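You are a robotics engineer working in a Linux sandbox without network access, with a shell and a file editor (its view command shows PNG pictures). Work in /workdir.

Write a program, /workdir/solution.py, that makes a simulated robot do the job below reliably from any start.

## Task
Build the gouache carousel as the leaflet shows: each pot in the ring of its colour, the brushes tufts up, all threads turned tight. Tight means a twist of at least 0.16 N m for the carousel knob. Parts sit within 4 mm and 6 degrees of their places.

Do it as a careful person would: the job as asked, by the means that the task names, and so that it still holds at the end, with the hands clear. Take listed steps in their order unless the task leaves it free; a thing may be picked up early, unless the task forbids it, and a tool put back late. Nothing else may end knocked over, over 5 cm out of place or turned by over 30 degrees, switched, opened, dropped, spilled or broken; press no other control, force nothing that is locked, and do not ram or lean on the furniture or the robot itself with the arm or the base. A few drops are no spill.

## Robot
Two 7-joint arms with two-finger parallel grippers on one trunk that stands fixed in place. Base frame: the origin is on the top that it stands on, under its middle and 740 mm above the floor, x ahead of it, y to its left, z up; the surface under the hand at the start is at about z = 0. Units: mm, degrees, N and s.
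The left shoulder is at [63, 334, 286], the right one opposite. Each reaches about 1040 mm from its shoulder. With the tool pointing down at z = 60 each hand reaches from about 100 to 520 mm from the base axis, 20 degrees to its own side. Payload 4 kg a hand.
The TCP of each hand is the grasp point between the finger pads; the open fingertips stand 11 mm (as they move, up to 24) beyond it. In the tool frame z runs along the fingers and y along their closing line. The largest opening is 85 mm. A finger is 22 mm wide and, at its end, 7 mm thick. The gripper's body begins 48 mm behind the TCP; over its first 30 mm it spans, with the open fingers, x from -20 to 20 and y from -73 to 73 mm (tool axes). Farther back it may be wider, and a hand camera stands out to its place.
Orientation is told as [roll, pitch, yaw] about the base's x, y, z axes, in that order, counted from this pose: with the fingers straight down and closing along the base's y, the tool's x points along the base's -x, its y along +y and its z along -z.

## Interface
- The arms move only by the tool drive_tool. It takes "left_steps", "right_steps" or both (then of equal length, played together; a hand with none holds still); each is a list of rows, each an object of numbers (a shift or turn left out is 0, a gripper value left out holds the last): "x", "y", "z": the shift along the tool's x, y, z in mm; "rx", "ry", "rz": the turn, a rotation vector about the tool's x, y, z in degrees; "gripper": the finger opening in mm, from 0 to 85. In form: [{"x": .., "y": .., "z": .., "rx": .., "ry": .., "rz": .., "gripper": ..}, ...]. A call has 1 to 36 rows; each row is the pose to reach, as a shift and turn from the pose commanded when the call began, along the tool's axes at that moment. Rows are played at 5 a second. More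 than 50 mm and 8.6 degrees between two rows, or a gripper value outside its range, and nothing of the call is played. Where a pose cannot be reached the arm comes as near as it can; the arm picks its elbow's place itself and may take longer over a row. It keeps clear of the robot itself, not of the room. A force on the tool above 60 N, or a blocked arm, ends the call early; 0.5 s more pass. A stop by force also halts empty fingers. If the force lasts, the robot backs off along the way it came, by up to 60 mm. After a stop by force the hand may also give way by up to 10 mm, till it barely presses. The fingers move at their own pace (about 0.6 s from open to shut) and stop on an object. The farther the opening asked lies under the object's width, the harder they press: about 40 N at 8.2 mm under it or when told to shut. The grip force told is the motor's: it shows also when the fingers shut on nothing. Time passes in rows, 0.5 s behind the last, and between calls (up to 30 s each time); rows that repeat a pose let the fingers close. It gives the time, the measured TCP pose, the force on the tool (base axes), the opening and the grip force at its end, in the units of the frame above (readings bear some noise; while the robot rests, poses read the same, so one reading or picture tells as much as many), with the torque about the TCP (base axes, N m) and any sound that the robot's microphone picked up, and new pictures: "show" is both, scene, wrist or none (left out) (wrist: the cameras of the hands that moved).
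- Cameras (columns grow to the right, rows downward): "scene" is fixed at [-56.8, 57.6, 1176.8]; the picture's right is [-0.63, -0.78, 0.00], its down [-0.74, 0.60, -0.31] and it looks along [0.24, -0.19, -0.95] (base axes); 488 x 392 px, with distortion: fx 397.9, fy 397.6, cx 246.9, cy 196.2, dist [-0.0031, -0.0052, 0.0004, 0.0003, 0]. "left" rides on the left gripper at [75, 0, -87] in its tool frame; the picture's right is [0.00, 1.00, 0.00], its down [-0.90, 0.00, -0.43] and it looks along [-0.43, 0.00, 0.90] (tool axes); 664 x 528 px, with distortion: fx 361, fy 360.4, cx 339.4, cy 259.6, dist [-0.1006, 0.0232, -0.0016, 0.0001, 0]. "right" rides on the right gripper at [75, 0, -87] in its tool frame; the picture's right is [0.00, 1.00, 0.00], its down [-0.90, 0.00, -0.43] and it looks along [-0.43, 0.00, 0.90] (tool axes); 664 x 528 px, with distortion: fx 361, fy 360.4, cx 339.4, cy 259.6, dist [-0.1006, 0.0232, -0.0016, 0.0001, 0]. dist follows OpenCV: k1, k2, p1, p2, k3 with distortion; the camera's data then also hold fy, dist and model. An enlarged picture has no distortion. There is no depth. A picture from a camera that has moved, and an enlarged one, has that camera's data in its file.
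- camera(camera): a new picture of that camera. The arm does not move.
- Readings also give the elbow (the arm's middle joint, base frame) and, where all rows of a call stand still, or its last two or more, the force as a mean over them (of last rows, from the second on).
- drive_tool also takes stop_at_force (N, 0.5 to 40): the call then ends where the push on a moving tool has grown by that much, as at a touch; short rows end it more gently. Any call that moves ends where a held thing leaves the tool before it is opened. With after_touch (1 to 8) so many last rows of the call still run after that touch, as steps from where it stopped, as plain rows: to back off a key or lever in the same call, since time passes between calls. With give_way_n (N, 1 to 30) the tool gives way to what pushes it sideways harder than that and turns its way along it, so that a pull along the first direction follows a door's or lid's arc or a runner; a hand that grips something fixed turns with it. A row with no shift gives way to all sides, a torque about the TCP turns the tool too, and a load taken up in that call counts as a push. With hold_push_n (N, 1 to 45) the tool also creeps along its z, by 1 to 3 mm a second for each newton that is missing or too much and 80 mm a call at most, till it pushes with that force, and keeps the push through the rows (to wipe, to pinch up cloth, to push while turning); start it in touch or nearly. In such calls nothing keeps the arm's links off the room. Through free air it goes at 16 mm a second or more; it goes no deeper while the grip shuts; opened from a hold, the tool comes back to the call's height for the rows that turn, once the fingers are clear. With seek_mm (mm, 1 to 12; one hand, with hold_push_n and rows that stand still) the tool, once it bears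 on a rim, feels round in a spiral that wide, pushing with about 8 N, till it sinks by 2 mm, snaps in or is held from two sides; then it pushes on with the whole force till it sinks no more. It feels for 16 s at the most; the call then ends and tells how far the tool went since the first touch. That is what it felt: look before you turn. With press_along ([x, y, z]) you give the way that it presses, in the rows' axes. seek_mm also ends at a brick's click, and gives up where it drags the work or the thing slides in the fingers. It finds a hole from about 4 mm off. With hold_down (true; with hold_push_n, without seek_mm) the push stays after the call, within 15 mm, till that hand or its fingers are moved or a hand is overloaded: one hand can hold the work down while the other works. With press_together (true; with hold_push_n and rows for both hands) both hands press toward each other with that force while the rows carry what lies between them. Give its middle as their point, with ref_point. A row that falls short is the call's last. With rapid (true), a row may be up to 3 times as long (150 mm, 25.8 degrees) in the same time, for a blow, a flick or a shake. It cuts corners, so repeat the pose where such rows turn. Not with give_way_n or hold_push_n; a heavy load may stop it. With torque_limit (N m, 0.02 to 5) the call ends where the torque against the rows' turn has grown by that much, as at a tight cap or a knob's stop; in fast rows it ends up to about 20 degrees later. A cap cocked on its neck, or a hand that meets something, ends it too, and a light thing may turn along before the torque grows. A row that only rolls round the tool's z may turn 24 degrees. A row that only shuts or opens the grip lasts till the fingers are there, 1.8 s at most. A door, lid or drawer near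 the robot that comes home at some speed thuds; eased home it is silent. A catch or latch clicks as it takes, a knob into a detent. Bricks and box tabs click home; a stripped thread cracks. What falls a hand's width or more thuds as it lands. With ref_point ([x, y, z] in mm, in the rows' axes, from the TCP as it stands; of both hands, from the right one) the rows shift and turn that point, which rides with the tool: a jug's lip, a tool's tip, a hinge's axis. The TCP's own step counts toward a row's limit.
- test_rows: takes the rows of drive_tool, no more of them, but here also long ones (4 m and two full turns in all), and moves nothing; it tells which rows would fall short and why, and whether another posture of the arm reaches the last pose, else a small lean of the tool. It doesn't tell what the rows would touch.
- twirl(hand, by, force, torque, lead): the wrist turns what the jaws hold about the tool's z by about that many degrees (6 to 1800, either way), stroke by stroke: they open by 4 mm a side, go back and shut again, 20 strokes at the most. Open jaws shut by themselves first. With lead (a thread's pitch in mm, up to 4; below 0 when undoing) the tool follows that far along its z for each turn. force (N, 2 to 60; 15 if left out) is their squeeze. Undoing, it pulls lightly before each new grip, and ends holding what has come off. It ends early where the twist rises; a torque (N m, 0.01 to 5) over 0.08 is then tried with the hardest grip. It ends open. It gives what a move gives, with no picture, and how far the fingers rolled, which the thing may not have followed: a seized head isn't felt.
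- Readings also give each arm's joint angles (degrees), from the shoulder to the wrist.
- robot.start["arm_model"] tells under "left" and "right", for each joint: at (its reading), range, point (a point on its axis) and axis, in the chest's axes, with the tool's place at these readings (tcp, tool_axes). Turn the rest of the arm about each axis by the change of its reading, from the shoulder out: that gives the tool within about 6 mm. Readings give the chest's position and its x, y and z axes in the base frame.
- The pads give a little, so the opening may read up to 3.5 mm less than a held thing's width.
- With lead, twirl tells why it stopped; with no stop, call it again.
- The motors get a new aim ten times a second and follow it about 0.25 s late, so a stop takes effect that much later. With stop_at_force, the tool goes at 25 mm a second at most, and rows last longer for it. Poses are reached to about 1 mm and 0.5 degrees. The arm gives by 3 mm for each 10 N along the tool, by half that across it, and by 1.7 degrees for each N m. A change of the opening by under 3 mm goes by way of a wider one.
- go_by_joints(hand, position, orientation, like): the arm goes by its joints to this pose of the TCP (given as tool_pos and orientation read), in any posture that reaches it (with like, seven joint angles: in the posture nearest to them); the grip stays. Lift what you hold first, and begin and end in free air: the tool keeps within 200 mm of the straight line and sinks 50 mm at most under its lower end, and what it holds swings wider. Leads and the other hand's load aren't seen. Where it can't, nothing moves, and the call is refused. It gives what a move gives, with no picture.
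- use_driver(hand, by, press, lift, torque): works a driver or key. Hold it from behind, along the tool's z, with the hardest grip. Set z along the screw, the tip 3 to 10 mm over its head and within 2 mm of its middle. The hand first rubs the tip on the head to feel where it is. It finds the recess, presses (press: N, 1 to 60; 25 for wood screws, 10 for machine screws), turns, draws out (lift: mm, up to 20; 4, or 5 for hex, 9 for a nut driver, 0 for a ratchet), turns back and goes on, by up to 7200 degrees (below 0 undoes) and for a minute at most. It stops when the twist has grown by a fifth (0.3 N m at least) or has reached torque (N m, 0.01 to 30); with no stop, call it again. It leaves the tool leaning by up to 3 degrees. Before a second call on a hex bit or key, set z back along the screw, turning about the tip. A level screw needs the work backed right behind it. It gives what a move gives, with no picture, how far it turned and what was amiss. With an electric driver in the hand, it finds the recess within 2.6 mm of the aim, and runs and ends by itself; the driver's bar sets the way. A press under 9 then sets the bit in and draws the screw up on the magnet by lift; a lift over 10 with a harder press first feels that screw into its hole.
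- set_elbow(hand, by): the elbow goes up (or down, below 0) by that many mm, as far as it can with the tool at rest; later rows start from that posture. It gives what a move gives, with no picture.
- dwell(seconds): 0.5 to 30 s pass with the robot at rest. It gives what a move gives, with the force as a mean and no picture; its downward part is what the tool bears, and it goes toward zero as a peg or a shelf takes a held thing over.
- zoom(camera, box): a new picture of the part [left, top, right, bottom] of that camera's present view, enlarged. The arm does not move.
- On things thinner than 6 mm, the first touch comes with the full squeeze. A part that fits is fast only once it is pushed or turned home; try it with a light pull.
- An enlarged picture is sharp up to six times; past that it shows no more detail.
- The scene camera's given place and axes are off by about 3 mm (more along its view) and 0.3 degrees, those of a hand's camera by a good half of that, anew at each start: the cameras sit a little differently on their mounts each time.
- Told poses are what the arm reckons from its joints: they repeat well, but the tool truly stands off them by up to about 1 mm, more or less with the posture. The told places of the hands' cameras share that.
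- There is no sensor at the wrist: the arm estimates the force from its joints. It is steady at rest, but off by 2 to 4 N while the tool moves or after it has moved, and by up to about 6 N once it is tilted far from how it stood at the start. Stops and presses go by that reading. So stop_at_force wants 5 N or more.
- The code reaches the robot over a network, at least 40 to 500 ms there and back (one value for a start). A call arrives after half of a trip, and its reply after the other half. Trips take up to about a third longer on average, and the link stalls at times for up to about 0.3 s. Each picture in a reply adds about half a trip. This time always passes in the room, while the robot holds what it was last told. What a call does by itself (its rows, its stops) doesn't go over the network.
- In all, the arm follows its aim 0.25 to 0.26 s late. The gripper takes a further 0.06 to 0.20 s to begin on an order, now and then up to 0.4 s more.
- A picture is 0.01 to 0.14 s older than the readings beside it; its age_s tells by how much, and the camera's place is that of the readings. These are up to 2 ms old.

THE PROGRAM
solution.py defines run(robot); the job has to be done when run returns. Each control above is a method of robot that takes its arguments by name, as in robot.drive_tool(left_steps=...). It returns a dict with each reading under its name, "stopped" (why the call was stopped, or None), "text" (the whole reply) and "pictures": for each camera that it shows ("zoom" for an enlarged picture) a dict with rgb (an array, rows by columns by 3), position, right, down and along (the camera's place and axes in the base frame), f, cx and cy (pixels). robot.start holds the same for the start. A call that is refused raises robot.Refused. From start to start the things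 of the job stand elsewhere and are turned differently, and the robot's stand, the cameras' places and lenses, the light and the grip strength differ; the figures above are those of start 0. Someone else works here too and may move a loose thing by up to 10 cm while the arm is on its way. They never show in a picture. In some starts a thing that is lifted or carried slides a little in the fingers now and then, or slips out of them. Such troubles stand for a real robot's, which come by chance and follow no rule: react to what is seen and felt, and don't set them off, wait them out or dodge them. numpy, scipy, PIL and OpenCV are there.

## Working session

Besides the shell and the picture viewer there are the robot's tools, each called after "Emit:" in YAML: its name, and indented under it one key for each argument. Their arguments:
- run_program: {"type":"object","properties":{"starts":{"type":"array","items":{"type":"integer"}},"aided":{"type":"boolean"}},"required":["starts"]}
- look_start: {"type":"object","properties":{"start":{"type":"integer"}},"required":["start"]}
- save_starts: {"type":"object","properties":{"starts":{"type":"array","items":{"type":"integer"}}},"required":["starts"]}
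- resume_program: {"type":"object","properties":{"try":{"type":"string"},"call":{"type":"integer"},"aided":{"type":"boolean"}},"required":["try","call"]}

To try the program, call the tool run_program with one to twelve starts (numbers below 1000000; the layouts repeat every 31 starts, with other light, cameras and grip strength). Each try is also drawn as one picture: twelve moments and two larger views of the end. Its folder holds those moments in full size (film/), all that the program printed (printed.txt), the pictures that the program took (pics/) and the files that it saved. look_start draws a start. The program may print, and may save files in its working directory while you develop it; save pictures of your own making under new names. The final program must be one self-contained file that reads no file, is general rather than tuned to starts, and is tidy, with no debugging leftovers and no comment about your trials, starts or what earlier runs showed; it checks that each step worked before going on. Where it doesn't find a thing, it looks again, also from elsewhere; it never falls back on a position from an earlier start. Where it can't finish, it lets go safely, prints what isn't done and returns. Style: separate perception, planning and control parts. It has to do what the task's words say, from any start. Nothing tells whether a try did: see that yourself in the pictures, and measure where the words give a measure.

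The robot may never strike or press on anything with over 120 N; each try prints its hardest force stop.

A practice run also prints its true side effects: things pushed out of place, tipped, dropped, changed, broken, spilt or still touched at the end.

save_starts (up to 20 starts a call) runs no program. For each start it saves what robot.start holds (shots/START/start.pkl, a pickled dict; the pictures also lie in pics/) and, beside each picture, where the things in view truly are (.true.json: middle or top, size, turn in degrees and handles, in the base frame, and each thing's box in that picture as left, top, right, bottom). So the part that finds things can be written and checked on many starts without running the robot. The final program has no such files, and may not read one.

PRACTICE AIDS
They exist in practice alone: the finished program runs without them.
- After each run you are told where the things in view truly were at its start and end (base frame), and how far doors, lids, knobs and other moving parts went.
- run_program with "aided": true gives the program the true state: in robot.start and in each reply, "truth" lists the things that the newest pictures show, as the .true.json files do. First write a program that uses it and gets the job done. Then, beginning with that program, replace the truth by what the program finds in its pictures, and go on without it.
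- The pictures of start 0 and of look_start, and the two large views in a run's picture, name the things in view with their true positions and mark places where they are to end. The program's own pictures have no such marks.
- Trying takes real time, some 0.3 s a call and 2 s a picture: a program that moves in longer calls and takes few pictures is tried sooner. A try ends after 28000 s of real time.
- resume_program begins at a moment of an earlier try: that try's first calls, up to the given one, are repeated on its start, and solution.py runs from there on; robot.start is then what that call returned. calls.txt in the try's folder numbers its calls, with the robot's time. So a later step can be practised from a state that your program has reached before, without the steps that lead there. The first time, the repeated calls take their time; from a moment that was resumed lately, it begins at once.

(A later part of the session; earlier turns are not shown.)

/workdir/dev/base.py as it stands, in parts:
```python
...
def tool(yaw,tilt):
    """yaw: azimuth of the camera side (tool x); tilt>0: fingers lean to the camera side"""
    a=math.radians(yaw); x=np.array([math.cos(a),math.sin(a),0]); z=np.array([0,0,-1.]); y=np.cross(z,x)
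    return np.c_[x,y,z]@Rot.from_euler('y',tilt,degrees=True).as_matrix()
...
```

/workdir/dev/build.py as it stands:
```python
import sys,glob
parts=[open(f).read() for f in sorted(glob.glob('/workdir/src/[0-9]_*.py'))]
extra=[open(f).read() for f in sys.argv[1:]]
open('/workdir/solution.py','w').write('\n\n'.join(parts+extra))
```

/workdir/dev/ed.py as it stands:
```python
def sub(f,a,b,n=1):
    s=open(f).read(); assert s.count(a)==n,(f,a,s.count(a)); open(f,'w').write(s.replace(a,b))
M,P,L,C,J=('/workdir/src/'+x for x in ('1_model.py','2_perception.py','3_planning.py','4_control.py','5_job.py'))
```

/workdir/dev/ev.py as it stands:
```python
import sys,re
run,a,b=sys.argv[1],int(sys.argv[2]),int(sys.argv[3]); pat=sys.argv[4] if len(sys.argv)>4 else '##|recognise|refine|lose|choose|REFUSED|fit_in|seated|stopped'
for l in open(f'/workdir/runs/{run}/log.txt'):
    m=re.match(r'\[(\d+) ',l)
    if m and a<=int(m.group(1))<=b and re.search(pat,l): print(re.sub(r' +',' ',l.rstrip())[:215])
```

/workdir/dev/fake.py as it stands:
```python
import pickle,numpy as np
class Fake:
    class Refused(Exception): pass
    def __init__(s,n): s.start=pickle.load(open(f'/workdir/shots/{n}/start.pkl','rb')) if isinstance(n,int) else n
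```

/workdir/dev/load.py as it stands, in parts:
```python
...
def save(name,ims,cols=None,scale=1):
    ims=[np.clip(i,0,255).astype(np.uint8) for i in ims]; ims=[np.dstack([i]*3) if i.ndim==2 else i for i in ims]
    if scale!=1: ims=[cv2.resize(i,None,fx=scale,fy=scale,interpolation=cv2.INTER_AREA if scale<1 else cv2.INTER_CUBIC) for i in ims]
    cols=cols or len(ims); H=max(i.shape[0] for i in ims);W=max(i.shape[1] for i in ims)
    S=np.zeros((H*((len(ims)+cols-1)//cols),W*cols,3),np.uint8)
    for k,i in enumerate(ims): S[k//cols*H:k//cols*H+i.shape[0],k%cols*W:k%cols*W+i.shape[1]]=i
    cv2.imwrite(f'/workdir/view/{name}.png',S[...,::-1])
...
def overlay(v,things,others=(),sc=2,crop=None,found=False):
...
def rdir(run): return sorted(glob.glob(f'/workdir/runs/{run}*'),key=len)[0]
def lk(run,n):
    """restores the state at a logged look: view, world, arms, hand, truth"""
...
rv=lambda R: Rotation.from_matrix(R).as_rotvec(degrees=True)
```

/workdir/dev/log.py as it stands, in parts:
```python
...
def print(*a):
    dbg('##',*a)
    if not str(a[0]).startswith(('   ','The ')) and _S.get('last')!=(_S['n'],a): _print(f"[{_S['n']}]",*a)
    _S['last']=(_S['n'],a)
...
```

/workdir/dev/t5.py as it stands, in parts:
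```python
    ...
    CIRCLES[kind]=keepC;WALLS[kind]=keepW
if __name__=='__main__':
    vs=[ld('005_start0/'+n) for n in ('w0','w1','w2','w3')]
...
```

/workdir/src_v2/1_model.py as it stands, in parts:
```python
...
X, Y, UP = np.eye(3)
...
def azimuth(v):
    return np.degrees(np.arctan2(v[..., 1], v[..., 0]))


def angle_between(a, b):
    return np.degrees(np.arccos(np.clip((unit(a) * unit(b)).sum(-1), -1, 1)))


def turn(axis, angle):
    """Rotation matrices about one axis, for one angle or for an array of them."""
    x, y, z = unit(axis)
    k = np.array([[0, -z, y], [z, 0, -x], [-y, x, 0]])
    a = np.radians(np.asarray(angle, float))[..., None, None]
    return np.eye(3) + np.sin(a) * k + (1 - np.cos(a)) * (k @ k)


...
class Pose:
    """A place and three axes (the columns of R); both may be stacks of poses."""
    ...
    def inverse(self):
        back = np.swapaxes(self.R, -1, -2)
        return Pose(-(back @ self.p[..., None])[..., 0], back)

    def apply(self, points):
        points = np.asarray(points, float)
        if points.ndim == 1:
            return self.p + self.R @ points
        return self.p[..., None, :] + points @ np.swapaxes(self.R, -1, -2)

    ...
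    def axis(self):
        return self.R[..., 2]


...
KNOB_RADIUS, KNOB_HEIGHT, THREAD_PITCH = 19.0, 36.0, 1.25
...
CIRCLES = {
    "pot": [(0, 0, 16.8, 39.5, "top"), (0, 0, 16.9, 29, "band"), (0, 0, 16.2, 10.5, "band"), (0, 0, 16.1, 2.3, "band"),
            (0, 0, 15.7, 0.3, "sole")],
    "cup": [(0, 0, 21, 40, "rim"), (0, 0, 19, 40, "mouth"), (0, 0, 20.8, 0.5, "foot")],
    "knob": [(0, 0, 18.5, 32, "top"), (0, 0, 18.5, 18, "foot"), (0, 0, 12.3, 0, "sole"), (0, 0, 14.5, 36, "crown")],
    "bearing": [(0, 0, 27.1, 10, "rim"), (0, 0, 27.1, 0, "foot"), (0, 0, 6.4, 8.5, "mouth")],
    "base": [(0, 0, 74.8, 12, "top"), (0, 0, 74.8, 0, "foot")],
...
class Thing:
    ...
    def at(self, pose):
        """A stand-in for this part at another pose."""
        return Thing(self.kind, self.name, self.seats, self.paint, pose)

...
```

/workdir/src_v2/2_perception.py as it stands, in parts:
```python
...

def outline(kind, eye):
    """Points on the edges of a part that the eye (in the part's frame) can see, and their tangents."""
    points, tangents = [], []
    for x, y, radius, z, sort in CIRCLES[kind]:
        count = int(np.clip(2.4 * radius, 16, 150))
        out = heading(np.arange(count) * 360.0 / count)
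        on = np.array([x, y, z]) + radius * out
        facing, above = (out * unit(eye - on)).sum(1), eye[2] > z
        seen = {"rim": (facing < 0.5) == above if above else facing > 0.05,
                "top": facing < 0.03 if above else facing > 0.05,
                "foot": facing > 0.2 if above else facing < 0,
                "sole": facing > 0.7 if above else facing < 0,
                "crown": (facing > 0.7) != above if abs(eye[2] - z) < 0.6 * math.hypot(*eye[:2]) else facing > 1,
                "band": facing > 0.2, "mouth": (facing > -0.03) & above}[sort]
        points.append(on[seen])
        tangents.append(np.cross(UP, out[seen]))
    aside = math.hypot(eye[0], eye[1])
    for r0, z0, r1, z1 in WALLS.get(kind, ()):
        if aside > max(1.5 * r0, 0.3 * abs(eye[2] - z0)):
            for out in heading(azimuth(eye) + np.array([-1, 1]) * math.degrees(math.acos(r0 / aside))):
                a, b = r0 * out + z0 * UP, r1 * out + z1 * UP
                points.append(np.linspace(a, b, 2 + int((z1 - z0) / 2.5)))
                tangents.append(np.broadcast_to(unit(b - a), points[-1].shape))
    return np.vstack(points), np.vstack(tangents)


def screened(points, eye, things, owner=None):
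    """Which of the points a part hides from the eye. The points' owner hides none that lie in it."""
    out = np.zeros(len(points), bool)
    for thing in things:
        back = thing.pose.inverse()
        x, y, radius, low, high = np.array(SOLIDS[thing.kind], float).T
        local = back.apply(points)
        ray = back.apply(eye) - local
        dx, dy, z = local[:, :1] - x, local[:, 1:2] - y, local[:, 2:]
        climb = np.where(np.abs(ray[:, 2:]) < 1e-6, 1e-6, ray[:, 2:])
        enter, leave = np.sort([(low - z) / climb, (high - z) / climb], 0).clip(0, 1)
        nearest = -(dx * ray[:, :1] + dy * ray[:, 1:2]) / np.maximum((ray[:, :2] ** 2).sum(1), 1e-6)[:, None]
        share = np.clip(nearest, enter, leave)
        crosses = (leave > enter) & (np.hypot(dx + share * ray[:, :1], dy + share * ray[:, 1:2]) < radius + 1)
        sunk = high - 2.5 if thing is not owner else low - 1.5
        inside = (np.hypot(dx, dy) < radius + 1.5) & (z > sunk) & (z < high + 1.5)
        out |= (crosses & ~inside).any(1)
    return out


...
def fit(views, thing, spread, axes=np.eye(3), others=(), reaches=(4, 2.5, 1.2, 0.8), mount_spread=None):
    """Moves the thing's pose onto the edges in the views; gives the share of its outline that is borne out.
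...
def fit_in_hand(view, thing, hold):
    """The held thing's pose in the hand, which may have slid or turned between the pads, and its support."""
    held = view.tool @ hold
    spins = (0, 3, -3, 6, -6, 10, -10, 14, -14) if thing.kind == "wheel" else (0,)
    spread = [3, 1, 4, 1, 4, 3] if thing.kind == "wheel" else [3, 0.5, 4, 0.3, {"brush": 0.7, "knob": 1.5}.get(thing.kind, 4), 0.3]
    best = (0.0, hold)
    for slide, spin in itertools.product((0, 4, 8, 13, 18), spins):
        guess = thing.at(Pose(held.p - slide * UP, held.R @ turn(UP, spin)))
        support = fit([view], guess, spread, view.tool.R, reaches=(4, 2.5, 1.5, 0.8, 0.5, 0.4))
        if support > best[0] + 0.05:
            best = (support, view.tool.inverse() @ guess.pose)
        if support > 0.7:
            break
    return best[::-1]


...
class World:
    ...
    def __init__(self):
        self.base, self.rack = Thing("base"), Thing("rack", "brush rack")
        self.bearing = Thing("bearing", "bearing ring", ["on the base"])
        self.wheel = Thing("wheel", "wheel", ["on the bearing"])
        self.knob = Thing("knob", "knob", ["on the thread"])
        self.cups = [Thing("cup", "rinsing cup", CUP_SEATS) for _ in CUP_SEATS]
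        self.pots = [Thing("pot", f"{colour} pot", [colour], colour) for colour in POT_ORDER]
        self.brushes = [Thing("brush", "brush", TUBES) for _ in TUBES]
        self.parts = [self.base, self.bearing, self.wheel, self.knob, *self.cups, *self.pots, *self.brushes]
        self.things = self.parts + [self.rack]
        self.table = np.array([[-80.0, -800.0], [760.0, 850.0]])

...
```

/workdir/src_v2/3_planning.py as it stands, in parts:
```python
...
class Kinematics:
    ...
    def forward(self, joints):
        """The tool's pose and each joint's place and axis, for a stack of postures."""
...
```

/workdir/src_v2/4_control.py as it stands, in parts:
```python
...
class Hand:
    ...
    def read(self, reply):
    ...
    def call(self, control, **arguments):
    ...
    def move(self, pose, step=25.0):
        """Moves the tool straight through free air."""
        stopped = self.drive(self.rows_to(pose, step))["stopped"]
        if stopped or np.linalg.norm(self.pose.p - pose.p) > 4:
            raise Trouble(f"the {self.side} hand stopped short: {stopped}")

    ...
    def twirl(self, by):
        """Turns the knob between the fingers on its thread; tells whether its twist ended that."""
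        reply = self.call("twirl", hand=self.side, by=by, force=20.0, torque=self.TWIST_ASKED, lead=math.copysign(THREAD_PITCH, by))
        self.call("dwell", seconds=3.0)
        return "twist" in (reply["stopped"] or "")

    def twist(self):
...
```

```bash
cd /workdir && ls runs/016_start13 | grep -v look; sed -n '148,170p' runs/016_start13/calls.txt | cut -c1-260; python3 dev/ev.py 016_start13 168 200 'twi|TEXT f|drive r [0-9][0-9]|##'; python3 - <<'E'
exec(open('/workdir/dev/load.py').read())
for n in (145,158):
    v,W,A,h,tr=lk('016_start13',n); print(n,h.joints,A.left.joints,A.left.pose.p,h.arm.limits.T)
E
```

```text
calls.txt
film
film.png
log.txt
pics
printed.txt
solution.py
148 389.9 s twirl
149 393.5 s dwell
150 395.7 s drive_tool
151 454.9 s twirl
152 458.5 s dwell
153 460.3 s drive_tool
154 461.8 s drive_tool
155 463.4 s drive_tool
156 470.9 s go_by_joints
157 477.9 s go_by_joints
158 478.8 s drive_tool
159 482.2 s drive_tool
160 522.3 s twirl
161 525.9 s dwell
162 587.1 s twirl
163 590.7 s dwell
164 595.7 s drive_tool
165 597.4 s drive_tool
166 598.6 s drive_tool
167 600.5 s drive_tool
168 601.3 s drive_tool
169 603.5 s drive_tool
170 610.1 s go_by_joints
[168 601s] ## Trouble: the right hand stopped short: None
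[175 628s] drive r 12x{'x': -0.2, 'y': 0.4, 'z': 55.0, 'rx': -0.3, 'rz': -0.2} stop_at_force=6.0 -> [336.4, -115.4, 113.0] e[ 0.1 -0.1 -0.4][-0.2 -0.1 0.1] F [1.5, 1.8, 2.5] Tz 0.28 w 55.5 0.1
[176 669s] twirl r by=-360.0 force=20.0 torque=0.3 lead=-1.25 -> [335.0, -115.2, 114.4] e[0. 0. 0.][0. 0. 0.] F [1.4, 1.7, 1.6] Tz -0.02 w 55.5 0.1
[176 669s] TEXT fingers rolled: -360.0 | strokes: 4
[178 704s] twirl r by=1800.0 force=20.0 torque=0.3 lead=1.25 -> [335.7, -115.0, 113.1] e[0. 0. 0.][0. 0. 0.] F [0.7, 2.2, 0.9] Tz 0.08 w 56.4 0.0 the twist at the wrist rose to the torque asked for
[178 704s] TEXT fingers rolled: 339.0 | strokes: 4 | stopped: the twist at the wrist rose to the torque asked for
[180 713s] drive r 20x{'x': 0.2, 'y': 0.2, 'z': -0.2, 'rx': 0.9, 'ry': -0.4, 'rz': -128.5} -> [335.8, -115.9, 113.5] e[ 0. -0.6 0.2][ 0.1 -0.3 -0.1] F [0.7, 1.3, 2.0] Tz -0.04 w 56.4 0.0
[183 717s] twist 0.490
[185 719s] ## The knob resists with 0.49 N m and is down tight
[185 719s] ## The right hand takes the rinsing cup to: cup ring 0
145 [ 35.3  19.7  -3.6 118.6   2.1  41.7  70. ] [  0.2 -12.5   0.  114.    0.2  68.7  -0.4] [329.6 328.4 329.2] [[-175. -126. -175.    2. -175. -117. -175.]
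 [ 175.  126.  175.  145.  175.  117.  175.]]
158 [ 37.8  16.3   0.4 116.   -0.4  47.9  72.9] [  0.2 -12.5   0.  114.    0.2  68.7  -0.4] [329.6 328.4 329.2] [[-175. -126. -175.    2. -175. -117. -175.]
 [ 175.  126.  175.  145.  175.  117.  175.]]
```

```bash
cd /workdir && python3 - <<'E'
exec(open('/workdir/dev/load.py').read())
ims=[]
for n in (51,53,59,71):
    v,W,A,h,tr=lk('016_start9',n); t,hold=h.load
    H,s=fit_in_hand(v,t,hold); print(n,s,H.p,np.degrees(np.arctan2(H.axis[0],-H.axis[2])), 'tool lean',angle_between(h.pose.axis,-UP),'ring tilt',angle_between((h.pose@H).axis,UP))
    ims.append(overlay(v,[t.at(h.pose@H)],sc=2,crop=50))
save('x',ims,cols=2)
E
```

```text
51 0.5006313 [-0.81 -0.18 24.25] 15.294122095722996 tool lean 11.70379192970718 ring tilt 3.6056039211051534
53 0.515648 [-0.9  -0.17 24.39] 15.55618010663248 tool lean 15.20128472144997 ring tilt 0.4050553046938271
59 0.59218985 [-2.85 -0.09 26.54] 19.488667674315394 tool lean 15.802775294394223 ring tilt 3.699915471304421
71 0.6822443 [-4.33 -0.07 28.13] 23.91329780727585 tool lean 23.400806629646357 ring tilt 0.5453835715766624
```

View /workdir/view/x.png

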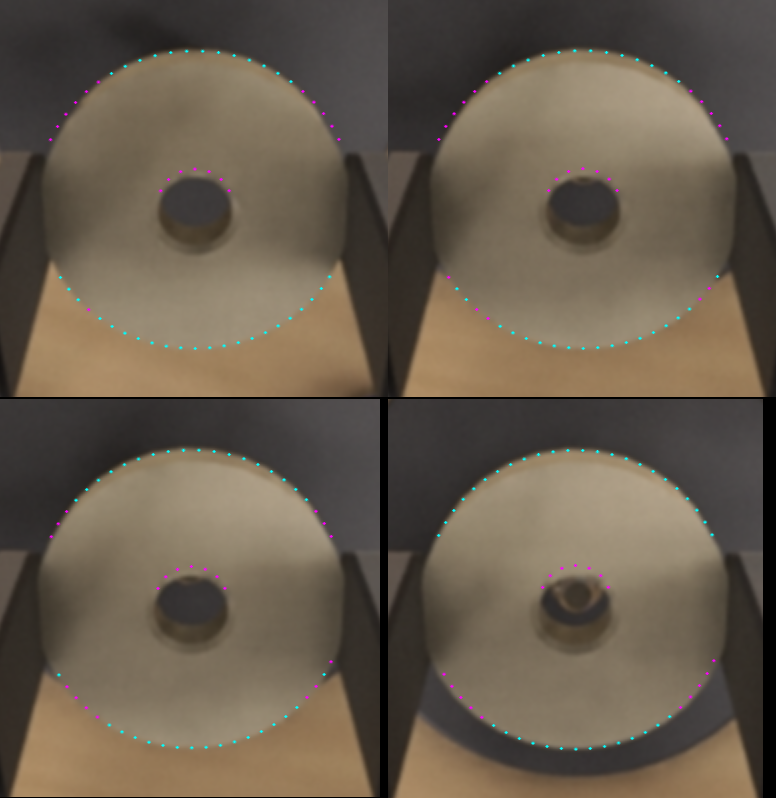

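```bash
cd /workdir && for s in 2 5 11 14; do echo == $s; grep -n "twirl\|TEXT fing\|twist " runs/016_start$s/log.txt | tail -1 >/dev/null; n=$(grep "   twist " runs/016_start$s/log.txt | tail -1 | sed 's/\[\([0-9]*\) .*/\1/'); python3 dev/ev.py 016_start$s $((n-9)) $n '.' | sed -e 's/ e\[[^]]*\]\[[^]]*\]//' -e 's/by=1800.0 force=20.0 torque=0.3 lead=1.25//' | grep -v dwell | cut -c1-150; done; grep -il "crack" runs/01[3-6]*/log.txt;  python3 dev/ev.py 016_start9 166 176 'fit_in|stop_at|##|track' | sed -e 's/ e\[[^]]*\]\[[^]]*\]//' | cut -c1-170
```

```text
== 2
[137 356s] drive r 11x{'x': 0.2, 'y': 1.2, 'z': 3.7, 'rx': 0.3, 'ry': -0.5, 'rz': 69.8} -> [335.1, -15.7, 116.1] F [0.4, 0.3, 0.7] Tz 0.3 w 56.4 0.1
[138 416s] twirl r  -> [334.9, -14.9, 114.2] F [1.7, 1.4, -0.4] Tz 0.19 w 55.1 0.0
[138 416s] TEXT fingers rolled: 700.0 | strokes: 5
[140 421s] drive r 10x{'y': 1.5, 'z': 0.2, 'rx': 0.6, 'ry': -0.7, 'rz': 61.9} -> [334.4, -16.3, 114.2] F [-1.1, -0.3, -0.9] Tz 0.3 w 55.1 0.0
[141 474s] twirl r  -> [334.9, -15.3, 113.5] F [0.0, -0.3, 0.0] Tz 0.27 w 55.1 0.0 the twist at the wrist rose to the torque asked for
[141 474s] TEXT fingers rolled: 430.0 | strokes: 5 | stopped: the twist at the wrist rose to the torque asked for
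[143 483s] drive r 26x{'x': -1.6, 'y': -1.1, 'z': -0.4, 'rx': -1.0, 'ry': -1.7, 'rz': -174.0} -> [334.8, -13.2, 114.1] F [0.1, -0.7, -0.5] Tz 0.14 w 5
[144 485s] drive r 3x{} -> [334.2, -13.5, 114.2] F [-1.6, -2.7, 0.0] Tz 0.0 w 38.0 36.4
[145 486s] drive r 3x{'rz': 3.0} -> [334.2, -13.5, 114.2] F [-1.4, -3.7, 1.2] Tz 0.73 w 38.0 37.2
[146 487s] drive r 2x{'gripper': 55.1} -> [335.3, -13.3, 113.8] F [0.5, 0.1, 0.7] Tz 0.09 w 55.1 0.2
[146 487s] twist 0.590
== 5
[131 385s] drive r 11x{'x': 0.2, 'y': 1.5, 'z': 2.9, 'rx': 0.7, 'ry': -0.5, 'rz': 69.9} -> [335.2, 33.4, 120.4] F [0.9, -1.7, 1.5] Tz 0.24 w 56.3 0.1
[132 445s] twirl r  -> [334.9, 35.2, 118.5] F [2.1, -0.1, 0.5] Tz 0.03 w 56.8 0.0
[132 445s] TEXT fingers rolled: 700.0 | strokes: 5
[134 450s] drive r 10x{'x': 0.2, 'y': 0.8, 'z': -0.5, 'rx': -0.4, 'ry': 0.2, 'rz': 62.5} -> [334.3, 34.6, 118.8] F [1.4, -1.0, 2.5] Tz 0.05 w 56.8 0.1
[135 504s] twirl r  -> [334.5, 35.7, 118.8] F [0.1, 0.4, 2.7] Tz -0.02 w 56.8 0.1 the twist at the wrist rose to the torque asked for
[135 504s] TEXT fingers rolled: 430.0 | strokes: 5 | stopped: the twist at the wrist rose to the torque asked for
[137 514s] drive r 26x{'x': -0.2, 'y': -0.2, 'z': -0.1, 'rx': 0.2, 'ry': 0.6, 'rz': -169.9} -> [334.7, 35.4, 119.0] F [-1.1, -0.8, 0.7] Tz -0.04 w 56.
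[138 516s] drive r 3x{} -> [334.7, 35.4, 119.3] F [-1.1, -0.7, 0.3] Tz -0.05 w 37.5 22.9
[139 517s] drive r 3x{'rz': 3.0} -> [334.7, 35.4, 119.3] F [-0.5, -1.4, 0.6] Tz 0.61 w 37.5 22.3
[140 519s] drive r 2x{'gripper': 56.3} -> [334.7, 35.4, 119.3] F [-0.8, -1.8, 1.2] Tz 0.15 w 56.8 0.1
[140 519s] twist 0.649
== 11
[134 365s] drive r 10x{'x': 0.5, 'y': 0.8, 'z': 4.3, 'rx': 0.7, 'ry': -0.5, 'rz': 60.3} -> [334.3, -116.3, 116.4] F [-2.2, 1.0, -1.6] Tz -0.02 w 56.9 
[135 424s] twirl r  -> [335.5, -114.6, 109.4] F [-0.9, -0.7, -1.3] Tz -0.04 w 56.5 0.0
[135 424s] TEXT fingers rolled: 700.0 | strokes: 5
[137 430s] drive r 8x{'x': 1.1, 'y': 0.6, 'z': -5.0, 'rx': 0.6, 'ry': 1.0, 'rz': 48.3} -> [335.0, -115.1, 111.5] F [-0.5, 0.3, -0.9] Tz -0.09 w 56.5 0
[138 482s] twirl r  -> [335.4, -114.5, 104.1] F [-0.6, -0.8, 0.5] Tz -0.07 w 56.5 0.0 the twist at the wrist rose to the torque asked for
[138 482s] TEXT fingers rolled: 430.0 | strokes: 5 | stopped: the twist at the wrist rose to the torque asked for
[140 491s] drive r 26x{'x': -1.2, 'y': 0.4, 'z': -10.3, 'rx': -0.2, 'ry': -0.3, 'rz': -174.7} -> [335.0, -113.3, 114.6] F [-1.1, 0.7, -0.6] Tz 0.0 w 5
[141 493s] drive r 3x{} -> [335.1, -113.4, 114.6] F [-0.6, 3.4, -0.6] Tz -0.04 w 38.2 22.3
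[142 494s] drive r 3x{'rz': 3.0} -> [335.3, -113.7, 114.6] F [0.6, 2.2, -0.4] Tz 0.29 w 37.4 22.7
[143 495s] drive r 2x{'gripper': 56.5} -> [334.8, -114.2, 114.4] F [-0.5, 0.2, -0.9] Tz -0.08 w 56.9 0.0
[143 495s] twist 0.290
== 14
[156 402s] drive r 13x{'x': -0.4, 'y': 0.8, 'z': 4.2, 'rx': 0.8, 'ry': -0.5, 'rz': 79.6} -> [335.5, 83.9, 116.5] F [-1.0, -0.4, 0.2] Tz 0.25 w 56.5 0.
[157 463s] twirl r  -> [335.9, 84.3, 115.4] F [-1.1, -1.3, 1.3] Tz 0.25 w 56.8 0.0
[157 463s] TEXT fingers rolled: 700.0 | strokes: 5
[159 469s] drive r 12x{'x': 0.4, 'y': 0.4, 'z': 1.2, 'rx': 0.7, 'ry': -0.2, 'rz': 72.6} -> [335.9, 82.8, 114.5] F [-0.1, -1.2, -0.7] Tz 0.2 w 56.5 0.1
[160 520s] twirl r  -> [335.1, 84.4, 114.6] F [-1.4, -1.9, -0.9] Tz 0.2 w 56.5 0.1 the twist at the wrist rose to the torque asked for
[160 520s] TEXT fingers rolled: 455.0 | strokes: 5 | stopped: the twist at the wrist rose to the torque asked for
[162 530s] drive r 26x{'x': 0.1, 'y': -0.2, 'z': 0.4, 'rx': -0.9, 'ry': -0.9, 'rz': -173.5} -> [335.3, 84.2, 114.1] F [-0.2, -0.7, 0.0] Tz 0.34 w 56.5
[163 531s] drive r 3x{} -> [335.5, 84.5, 114.4] F [-0.1, -0.8, 0.3] Tz 0.31 w 37.5 24.3
[164 532s] drive r 3x{'rz': 3.0} -> [335.5, 84.6, 114.4] F [0.1, -0.3, -0.4] Tz 0.62 w 37.5 24.9
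[165 534s] drive r 2x{'gripper': 56.5} -> [335.6, 84.3, 114.2] F [-0.7, -1.3, 0.1] Tz 0.18 w 56.5 0.0
[165 534s] twist 0.280
[166 388s] fit_in_hand sup 0.90 d [0.02 0.03 0.36] rot [ 0.01 -0.07 -3.74] hold [ 0.61 0.03 48.76]
[168 390s] fit_in_hand sup 0.91 d [-0. 0. -0.] rot [ 0. 0. -0.] hold [ 0.61 0.03 48.76]
[170 398s] drive l 34x{'x': 0.2, 'y': 0.2, 'z': 65.1, 'rx': -0.1, 'ry': 0.2, 'rz': -0.2} stop_at_force=6.0 -> [334.5, -15.2, 88.6] F [-0.7, 1.1, -3.6] Tz 0.22 w 37.8 38.1
[170 398s] ## Trouble: the wheel stopped 15.8 mm short of its place
[172 402s] fit_in_hand sup 0.90 d [ 0.24 -0.05 0.02] rot [ 0.13 0.42 -0.13] hold [ 0.85 -0.02 48.78]
[174 404s] fit_in_hand sup 0.91 d [-0. -0.01 0. ] rot [-0.01 -0. -0.01] hold [ 0.85 -0.03 48.78]
[176 414s] drive l 34x{'x': 0.6, 'z': 64.6, 'rx': 0.1, 'ry': 0.3} stop_at_force=6.0 -> [334.6, -14.8, 73.1] F [-0.5, -0.4, -2.3] Tz 0.35 w 37.8 37.9
```

```bash
cd /workdir && cat > dev/t35.py <<'E'
exec(open('/workdir/dev/load.py').read())
import re,os
KIND=sys.argv[1]; NAME={'bearing':'bearing ring','cup':'rinsing cup','pot':' pot','knob':'knob'}[KIND]
def firsts(run):
    L=open(rdir(run)+'/log.txt').read().split('\n'); ns=[]; arm=False
    for l in L:
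        if 'takes the' in l: arm=NAME+' to' in l
        if arm and 'fit_in_hand' in l: ns.append(int(l[1:].split()[0])); arm=False
    return ns
cases=[]
for r in sorted(glob.glob('/workdir/runs/01[4-9]_*')+glob.glob('/workdir/runs/02[0-9]_*')):
    run=os.path.basename(r)
    for n in firsts(run)[:1]:
        v,W,A,h,tr=lk(run,n); cases.append((run,n,v,*h.load))
def report(tag,spread=4):
    out=[]
    for run,n,v,t,hold in cases:
        g=t.at(v.tool@hold); s=fit([v],g,[3,.5,4,.3,spread,.3],v.tool.R,reaches=(4,2.5,1.5,.8,.5,.4,.4,.4)); H=v.tool.inverse()@g.pose
        d=H.apply(t.height/2*UP)-hold.apply(t.height/2*UP)
        out.append((np.degrees(np.arctan2(hold.axis[0],-hold.axis[2])),s,d@np.cross(Y,hold.axis),d@hold.axis,rv(H.R@hold.R.T)[1]))
    o=np.array(out); o=o[np.argsort(o[:,0])]; print(tag); 
    for name,c in zip(('lean','sup','perp','along','rot'),o.T): print(f'{name:6}',' '.join(f'{x:5.1f}' if name!='sup' else f'{x:5.2f}' for x in c))
if __name__=='__main__' and len(sys.argv)==2:
    report('as is')
    if KIND=='bearing':
        CIRCLES['bearing']=[(0,0,27.1,10,'top'),(0,0,27.1,0,'skirt'),(0,0,6.4,8.5,'mouth')]
        src=open('/workdir/src/2_perception.py').read(); a=src.index('def outline'); b=src.index('def screened')
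        exec(src[a:b].replace('"foot": facing','"skirt": facing > 0 if above else facing < 0, "foot": facing'))
        report('skirt'); report('skirt 1.5',1.5)
E
OMP_NUM_THREADS=1 python3 dev/t35.py bearing
```

```text
as is
lean   -24.0 -12.2 -12.1 -12.0 -12.0 -11.8  -0.4  -0.3  -0.2  -0.2  -0.0   0.1   0.1   0.1   0.2  11.9
sup     0.80  0.80  0.84  0.71  0.66  0.67  0.69  0.68  0.82  0.74  0.75  0.77  0.75  0.63  0.70  0.49
perp     0.4   0.3   0.1   0.5   0.2  -0.2   0.4  -0.2   0.2   0.7   0.2  -0.1   0.3   0.3  -0.0  -1.5
along   -0.1  -0.1  -0.3  -0.2  -0.5  -1.9  -0.4  -0.1   0.3  -0.2  -0.6  -0.4  -0.4  -0.4   0.2   0.8
rot      0.2  -0.0  -0.0   0.0   0.1   0.4  -0.1   0.6   0.3   0.1  -0.0  -0.2   0.0  -0.0   0.0  -3.4
skirt
lean   -24.0 -12.2 -12.1 -12.0 -12.0 -11.8  -0.4  -0.3  -0.2  -0.2  -0.0   0.1   0.1   0.1   0.2  11.9
sup     0.78  0.79  0.82  0.73  0.62  0.64  0.81  0.82  0.90  0.84  0.87  0.88  0.87  0.76  0.78  0.79
perp     0.5   0.4   0.1   0.6   0.3   0.2   0.4  -0.2   0.3   0.7   0.1  -0.1   0.3   0.2   0.0   0.1
along   -0.2  -0.3  -0.2  -0.3  -0.6  -2.2  -0.4  -0.0   0.2  -0.2  -0.6  -0.4  -0.4  -0.3   0.1  -0.7
rot      0.0  -0.3  -0.0  -0.1   0.1   0.1  -0.2   0.7   0.2   0.1   0.0  -0.4  -0.0   0.1  -0.2  -0.6
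skirt 1.5
lean   -24.0 -12.2 -12.1 -12.0 -12.0 -11.8  -0.4  -0.3  -0.2  -0.2  -0.0   0.1   0.1   0.1   0.2  11.9
sup     0.78  0.79  0.83  0.73  0.62  0.65  0.81  0.82  0.90  0.84  0.87  0.88  0.87  0.76  0.78  0.79
perp     0.5   0.3   0.1   0.6   0.3   0.2   0.4  -0.1   0.3   0.7   0.1  -0.2   0.3   0.2   0.0   0.1
along   -0.2  -0.2  -0.2  -0.3  -0.6  -2.3  -0.4  -0.2   0.2  -0.2  -0.6  -0.4  -0.4  -0.4   0.1  -0.6
rot      0.0  -0.2  -0.0  -0.1  -0.0   0.0  -0.1   0.5   0.1   0.1  -0.0  -0.3   0.0  -0.0  -0.1  -0.3
```

```bash
cd /workdir && python3 - <<'E'
exec(open('dev/ed.py').read())
sub(M,'"bearing": [(0, 0, 27.1, 10, "rim"), (0, 0, 27.1, 0, "foot"), (0, 0, 6.4, 8.5, "mouth")]','"bearing": [(0, 0, 27.1, 10, "top"), (0, 0, 27.1, 0, "skirt"), (0, 0, 6.4, 8.5, "mouth")]')
sub(P,'''                "foot": facing > 0.2 if above else facing < 0,
''','''                "skirt": (facing > 0) == above,
                "foot": facing > 0.2 if above else facing < 0,
''')
E
sed -i 's/for n in firsts(run)\[:1\]:/for n in firsts(run)[:1 if KIND in ("bearing","knob") else 99]:/; s/cases.append((run,n,v,\*h.load))/cases.append((run,n,v,*h.load)) if KIND in ("bearing","knob") or abs(h.load[1].axis[0])>0.1 else 0/' dev/t35.py
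export OMP_NUM_THREADS=1; python3 dev/t35.py knob & python3 dev/t35.py cup > /tmp/c.txt; python3 dev/t35.py pot > /tmp/p.txt; wait; cat /tmp/c.txt; cut -c1-330 /tmp/p.txt
```

```text
as is
lean   -134.8 -24.0 -11.9  -0.2  -0.2  -0.2  -0.2  -0.1  -0.0   0.0   0.0   0.1   0.1   0.1   0.2  89.7
sup     0.61  0.38  0.49  0.49  0.58  0.49  0.42  0.55  0.48  0.44  0.25  0.44  0.52  0.47  0.43  0.51
perp    -0.3  -0.5   0.0   0.5   0.5   0.4   0.7   0.9   0.8   0.1  -2.4   0.4   1.0   0.9   0.4  -0.7
along   -1.2  -0.2  -0.2  -1.7  -1.0  -1.1  -1.2  -1.2  -1.4   0.2  -0.8  -1.6  -1.5  -1.5  -1.0  -0.7
rot     -0.9   3.1   1.2   1.8   1.0   2.2   1.3   1.5   1.7   1.4  -0.4   1.2   0.5   1.6  -0.2  -0.8
as is
lean   -36.2 -12.3  12.2
sup     0.82  0.81  0.86
perp     0.3   0.5  -0.6
along   -0.2  -0.2   0.2
rot      1.2  -0.1  -0.1
as is
lean   -69.2 -36.4 -36.1 -35.9 -35.8 -24.5 -24.3 -24.2 -24.1 -24.0 -24.0 -24.0 -23.9 -23.8 -23.8 -15.0 -12.3 -12.3 -12.2 -12.2 -12.2 -12.1 -12.1 -12.1 -12.1 -12.1 -12.1 -12.1 -12.0 -12.0 -12.0 -12.0 -11.9 -11.9 -11.8 -11.8 -11.7 -11.7 -11.6  11.7  11.9  12.0  12.0  12.0  12.2  23.6  80.6
sup     0.76  0.91  0.86  0.94  0.95  0.95  0.95  0.94  0.87  0.91  0.63  0.92  0.76  0.79  0.95  0.82  0.66  0.70  0.94  0.70  0.93  0.97  0.92  0.92  0.96  0.92  0.94  0.97  0.92  0.96  0.94  0.96  0.95  0.91  0.95  0.89  0.70  0.96  0.84  0.87  0.91  0.90  0.89  0.87  0.93  0.00  0.81
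perp     2.2   0.8   1.4   0.2   0.8   0.9   1.0   0.7   0.7   0.8   0.4   0.5   0.4   0.3   0.7   1.9  -1.7  -1.6   0.1   0.9   0.5   0.3   0.5   0.4   0.5   0.8   0.6  -0.0   0.7   0.3   0.5   0.5   0.6   0.8   0.3   0.6  -1.4   0.4   0.5   0.1   0.3  -0.0   0.2  -0.0   0.2   0.0  -1.5
along    0.3  -3.3  -0.2  -0.1  -0.3  -0.6  -0.5  -0.5  -0.3  -0.5  -0.1  -0.3  -0.2  -0.3  -0.4  -1.9  -2.3   1.4  -0.2  -0.5  -0.9  -0.9  -0.6  -0.3  -0.3  -0.4  -0.4  -0.6  -0.4  -0.7  -0.5  -0.7  -0.6  -0.6  -0.7  -3.3   0.5  -0.3  -0.4  -0.5  -0.8   0.0  -0.8  -0.4  -0.8   0.0  -1.2
rot     -1.5  -1.0  -1.3  -1.0  -0.9  -0.9  -1.0  -1.0  -1.1  -1.0  -0.9  -0.9  -0.9  -1.1  -1.1  -1.8  -3.7  -3.8  -0.5  -1.3  -0.7  -0.8  -0.7  -0.9  -1.0  -0.4  -0.4  -0.7  -0.6  -0.7  -0.5  -1.3  -0.7  -0.7  -1.1  -1.5   0.6  -0.7  -0.4   0.7  -0.7   0.2   0.8   0.6  -0.3  -0.0   1.1
```

```bash
cd /workdir && cat > /tmp/x.py <<'E'
import sys; sys.argv=['x','pot','q']
exec(open('/workdir/dev/t35.py').read())
ims=[]
for run,n,v,t,hold in cases:
    lean=np.degrees(np.arctan2(hold.axis[0],-hold.axis[2]))
    if 20<lean<30:
        H,s=fit_in_hand(v,t,hold); print(run,n,t.name,hold.p,H.p,s); ims.append(overlay(v,[t.at(v.tool@H)],sc=1))
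save('x',ims,cols=2)
E
OMP_NUM_THREADS=1 python3 /tmp/x.py
```

```text
015_start3 479 turquoise pot [-13.49   0.    42.78] [-15.44   0.05  44.93] 0.8135748
```

```bash
cd /workdir && python3 - <<'E'
exec(open('dev/ed.py').read())
sub(P,'''    spread = [3, 1, 4, 1, 4, 3] if thing.kind == "wheel" else [3, 0.5, 4, 0.3, {"brush": 0.7, "knob": 1.5}.get(thing.kind, 4), 0.3]
''','''    tipping = {"brush": 0.7, "knob": 1.5, "bearing": 1.5}.get(thing.kind, 4)
    spread = [3, 1, 4, 1, tipping, 3] if thing.kind == "wheel" else [3, 0.5, 4, 0.3, tipping, 0.3]
''')
sub(C,'''        reply = self.call("twirl", hand=self.side, by=by, force=20.0, torque=self.TWIST_ASKED, lead=math.copysign(THREAD_PITCH, by))
        self.call("dwell", seconds=3.0)
        return "twist" in (reply["stopped"] or "")
''','''        axes, wrist = self.pose.R, self.joints[6]
        reply = self.call("twirl", hand=self.side, by=by, force=20.0, torque=self.TWIST_ASKED,
                          lead=math.copysign(THREAD_PITCH, by))
        self.call("dwell", seconds=3.0)
        self.unwind(axes, wrist)
        return "twist" in (reply["stopped"] or "")

    def unwind(self, axes, wrist):
        """Rolls the tool back to the axes that it had with its last joint at this angle, the way that it came."""
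        wound = (self.joints[6] - wrist) * (self.arm.forward(self.joints)[2][6] @ self.pose.axis)
        roll = azimuth(axes.T @ self.pose.R[:, 0])
        roll += 360 * round((wound - roll) / 360)
        for share in np.linspace(1, 0, 2 + int(abs(roll) / 120))[1:]:
            self.move(Pose(self.pose.p, axes @ turn(UP, share * roll)))
''')
E
OMP_NUM_THREADS=1 python3 - <<'E'
exec(open('/workdir/dev/load.py').read())
v,W,A,h,tr=lk('016_start13',145); axes,wrist=h.arm.forward(h.joints)[0].R,h.joints[6]; q0=h.joints.copy()
def mv(p): print(round(azimuth(axes.T@p.R[:,0])),end=' ')
h.move=mv
for d in (-240,-100,30,100):
    h.joints=q0+[0,0,0,0,0,0,d]; h.pose=h.arm.forward(h.joints)[0]; print('\nd',d,'roll',azimuth(axes.T@h.pose.R[:,0]).round(),end=': '); h.unwind(axes,wrist)
E
python3 dev/build.py dev/log.py
```

```text
d -240 roll -120.0: 160 80 0 
d -100 roll 100.0: 0 
d 30 roll -30.0: 0 
d 100 roll -100.0: 0 
```

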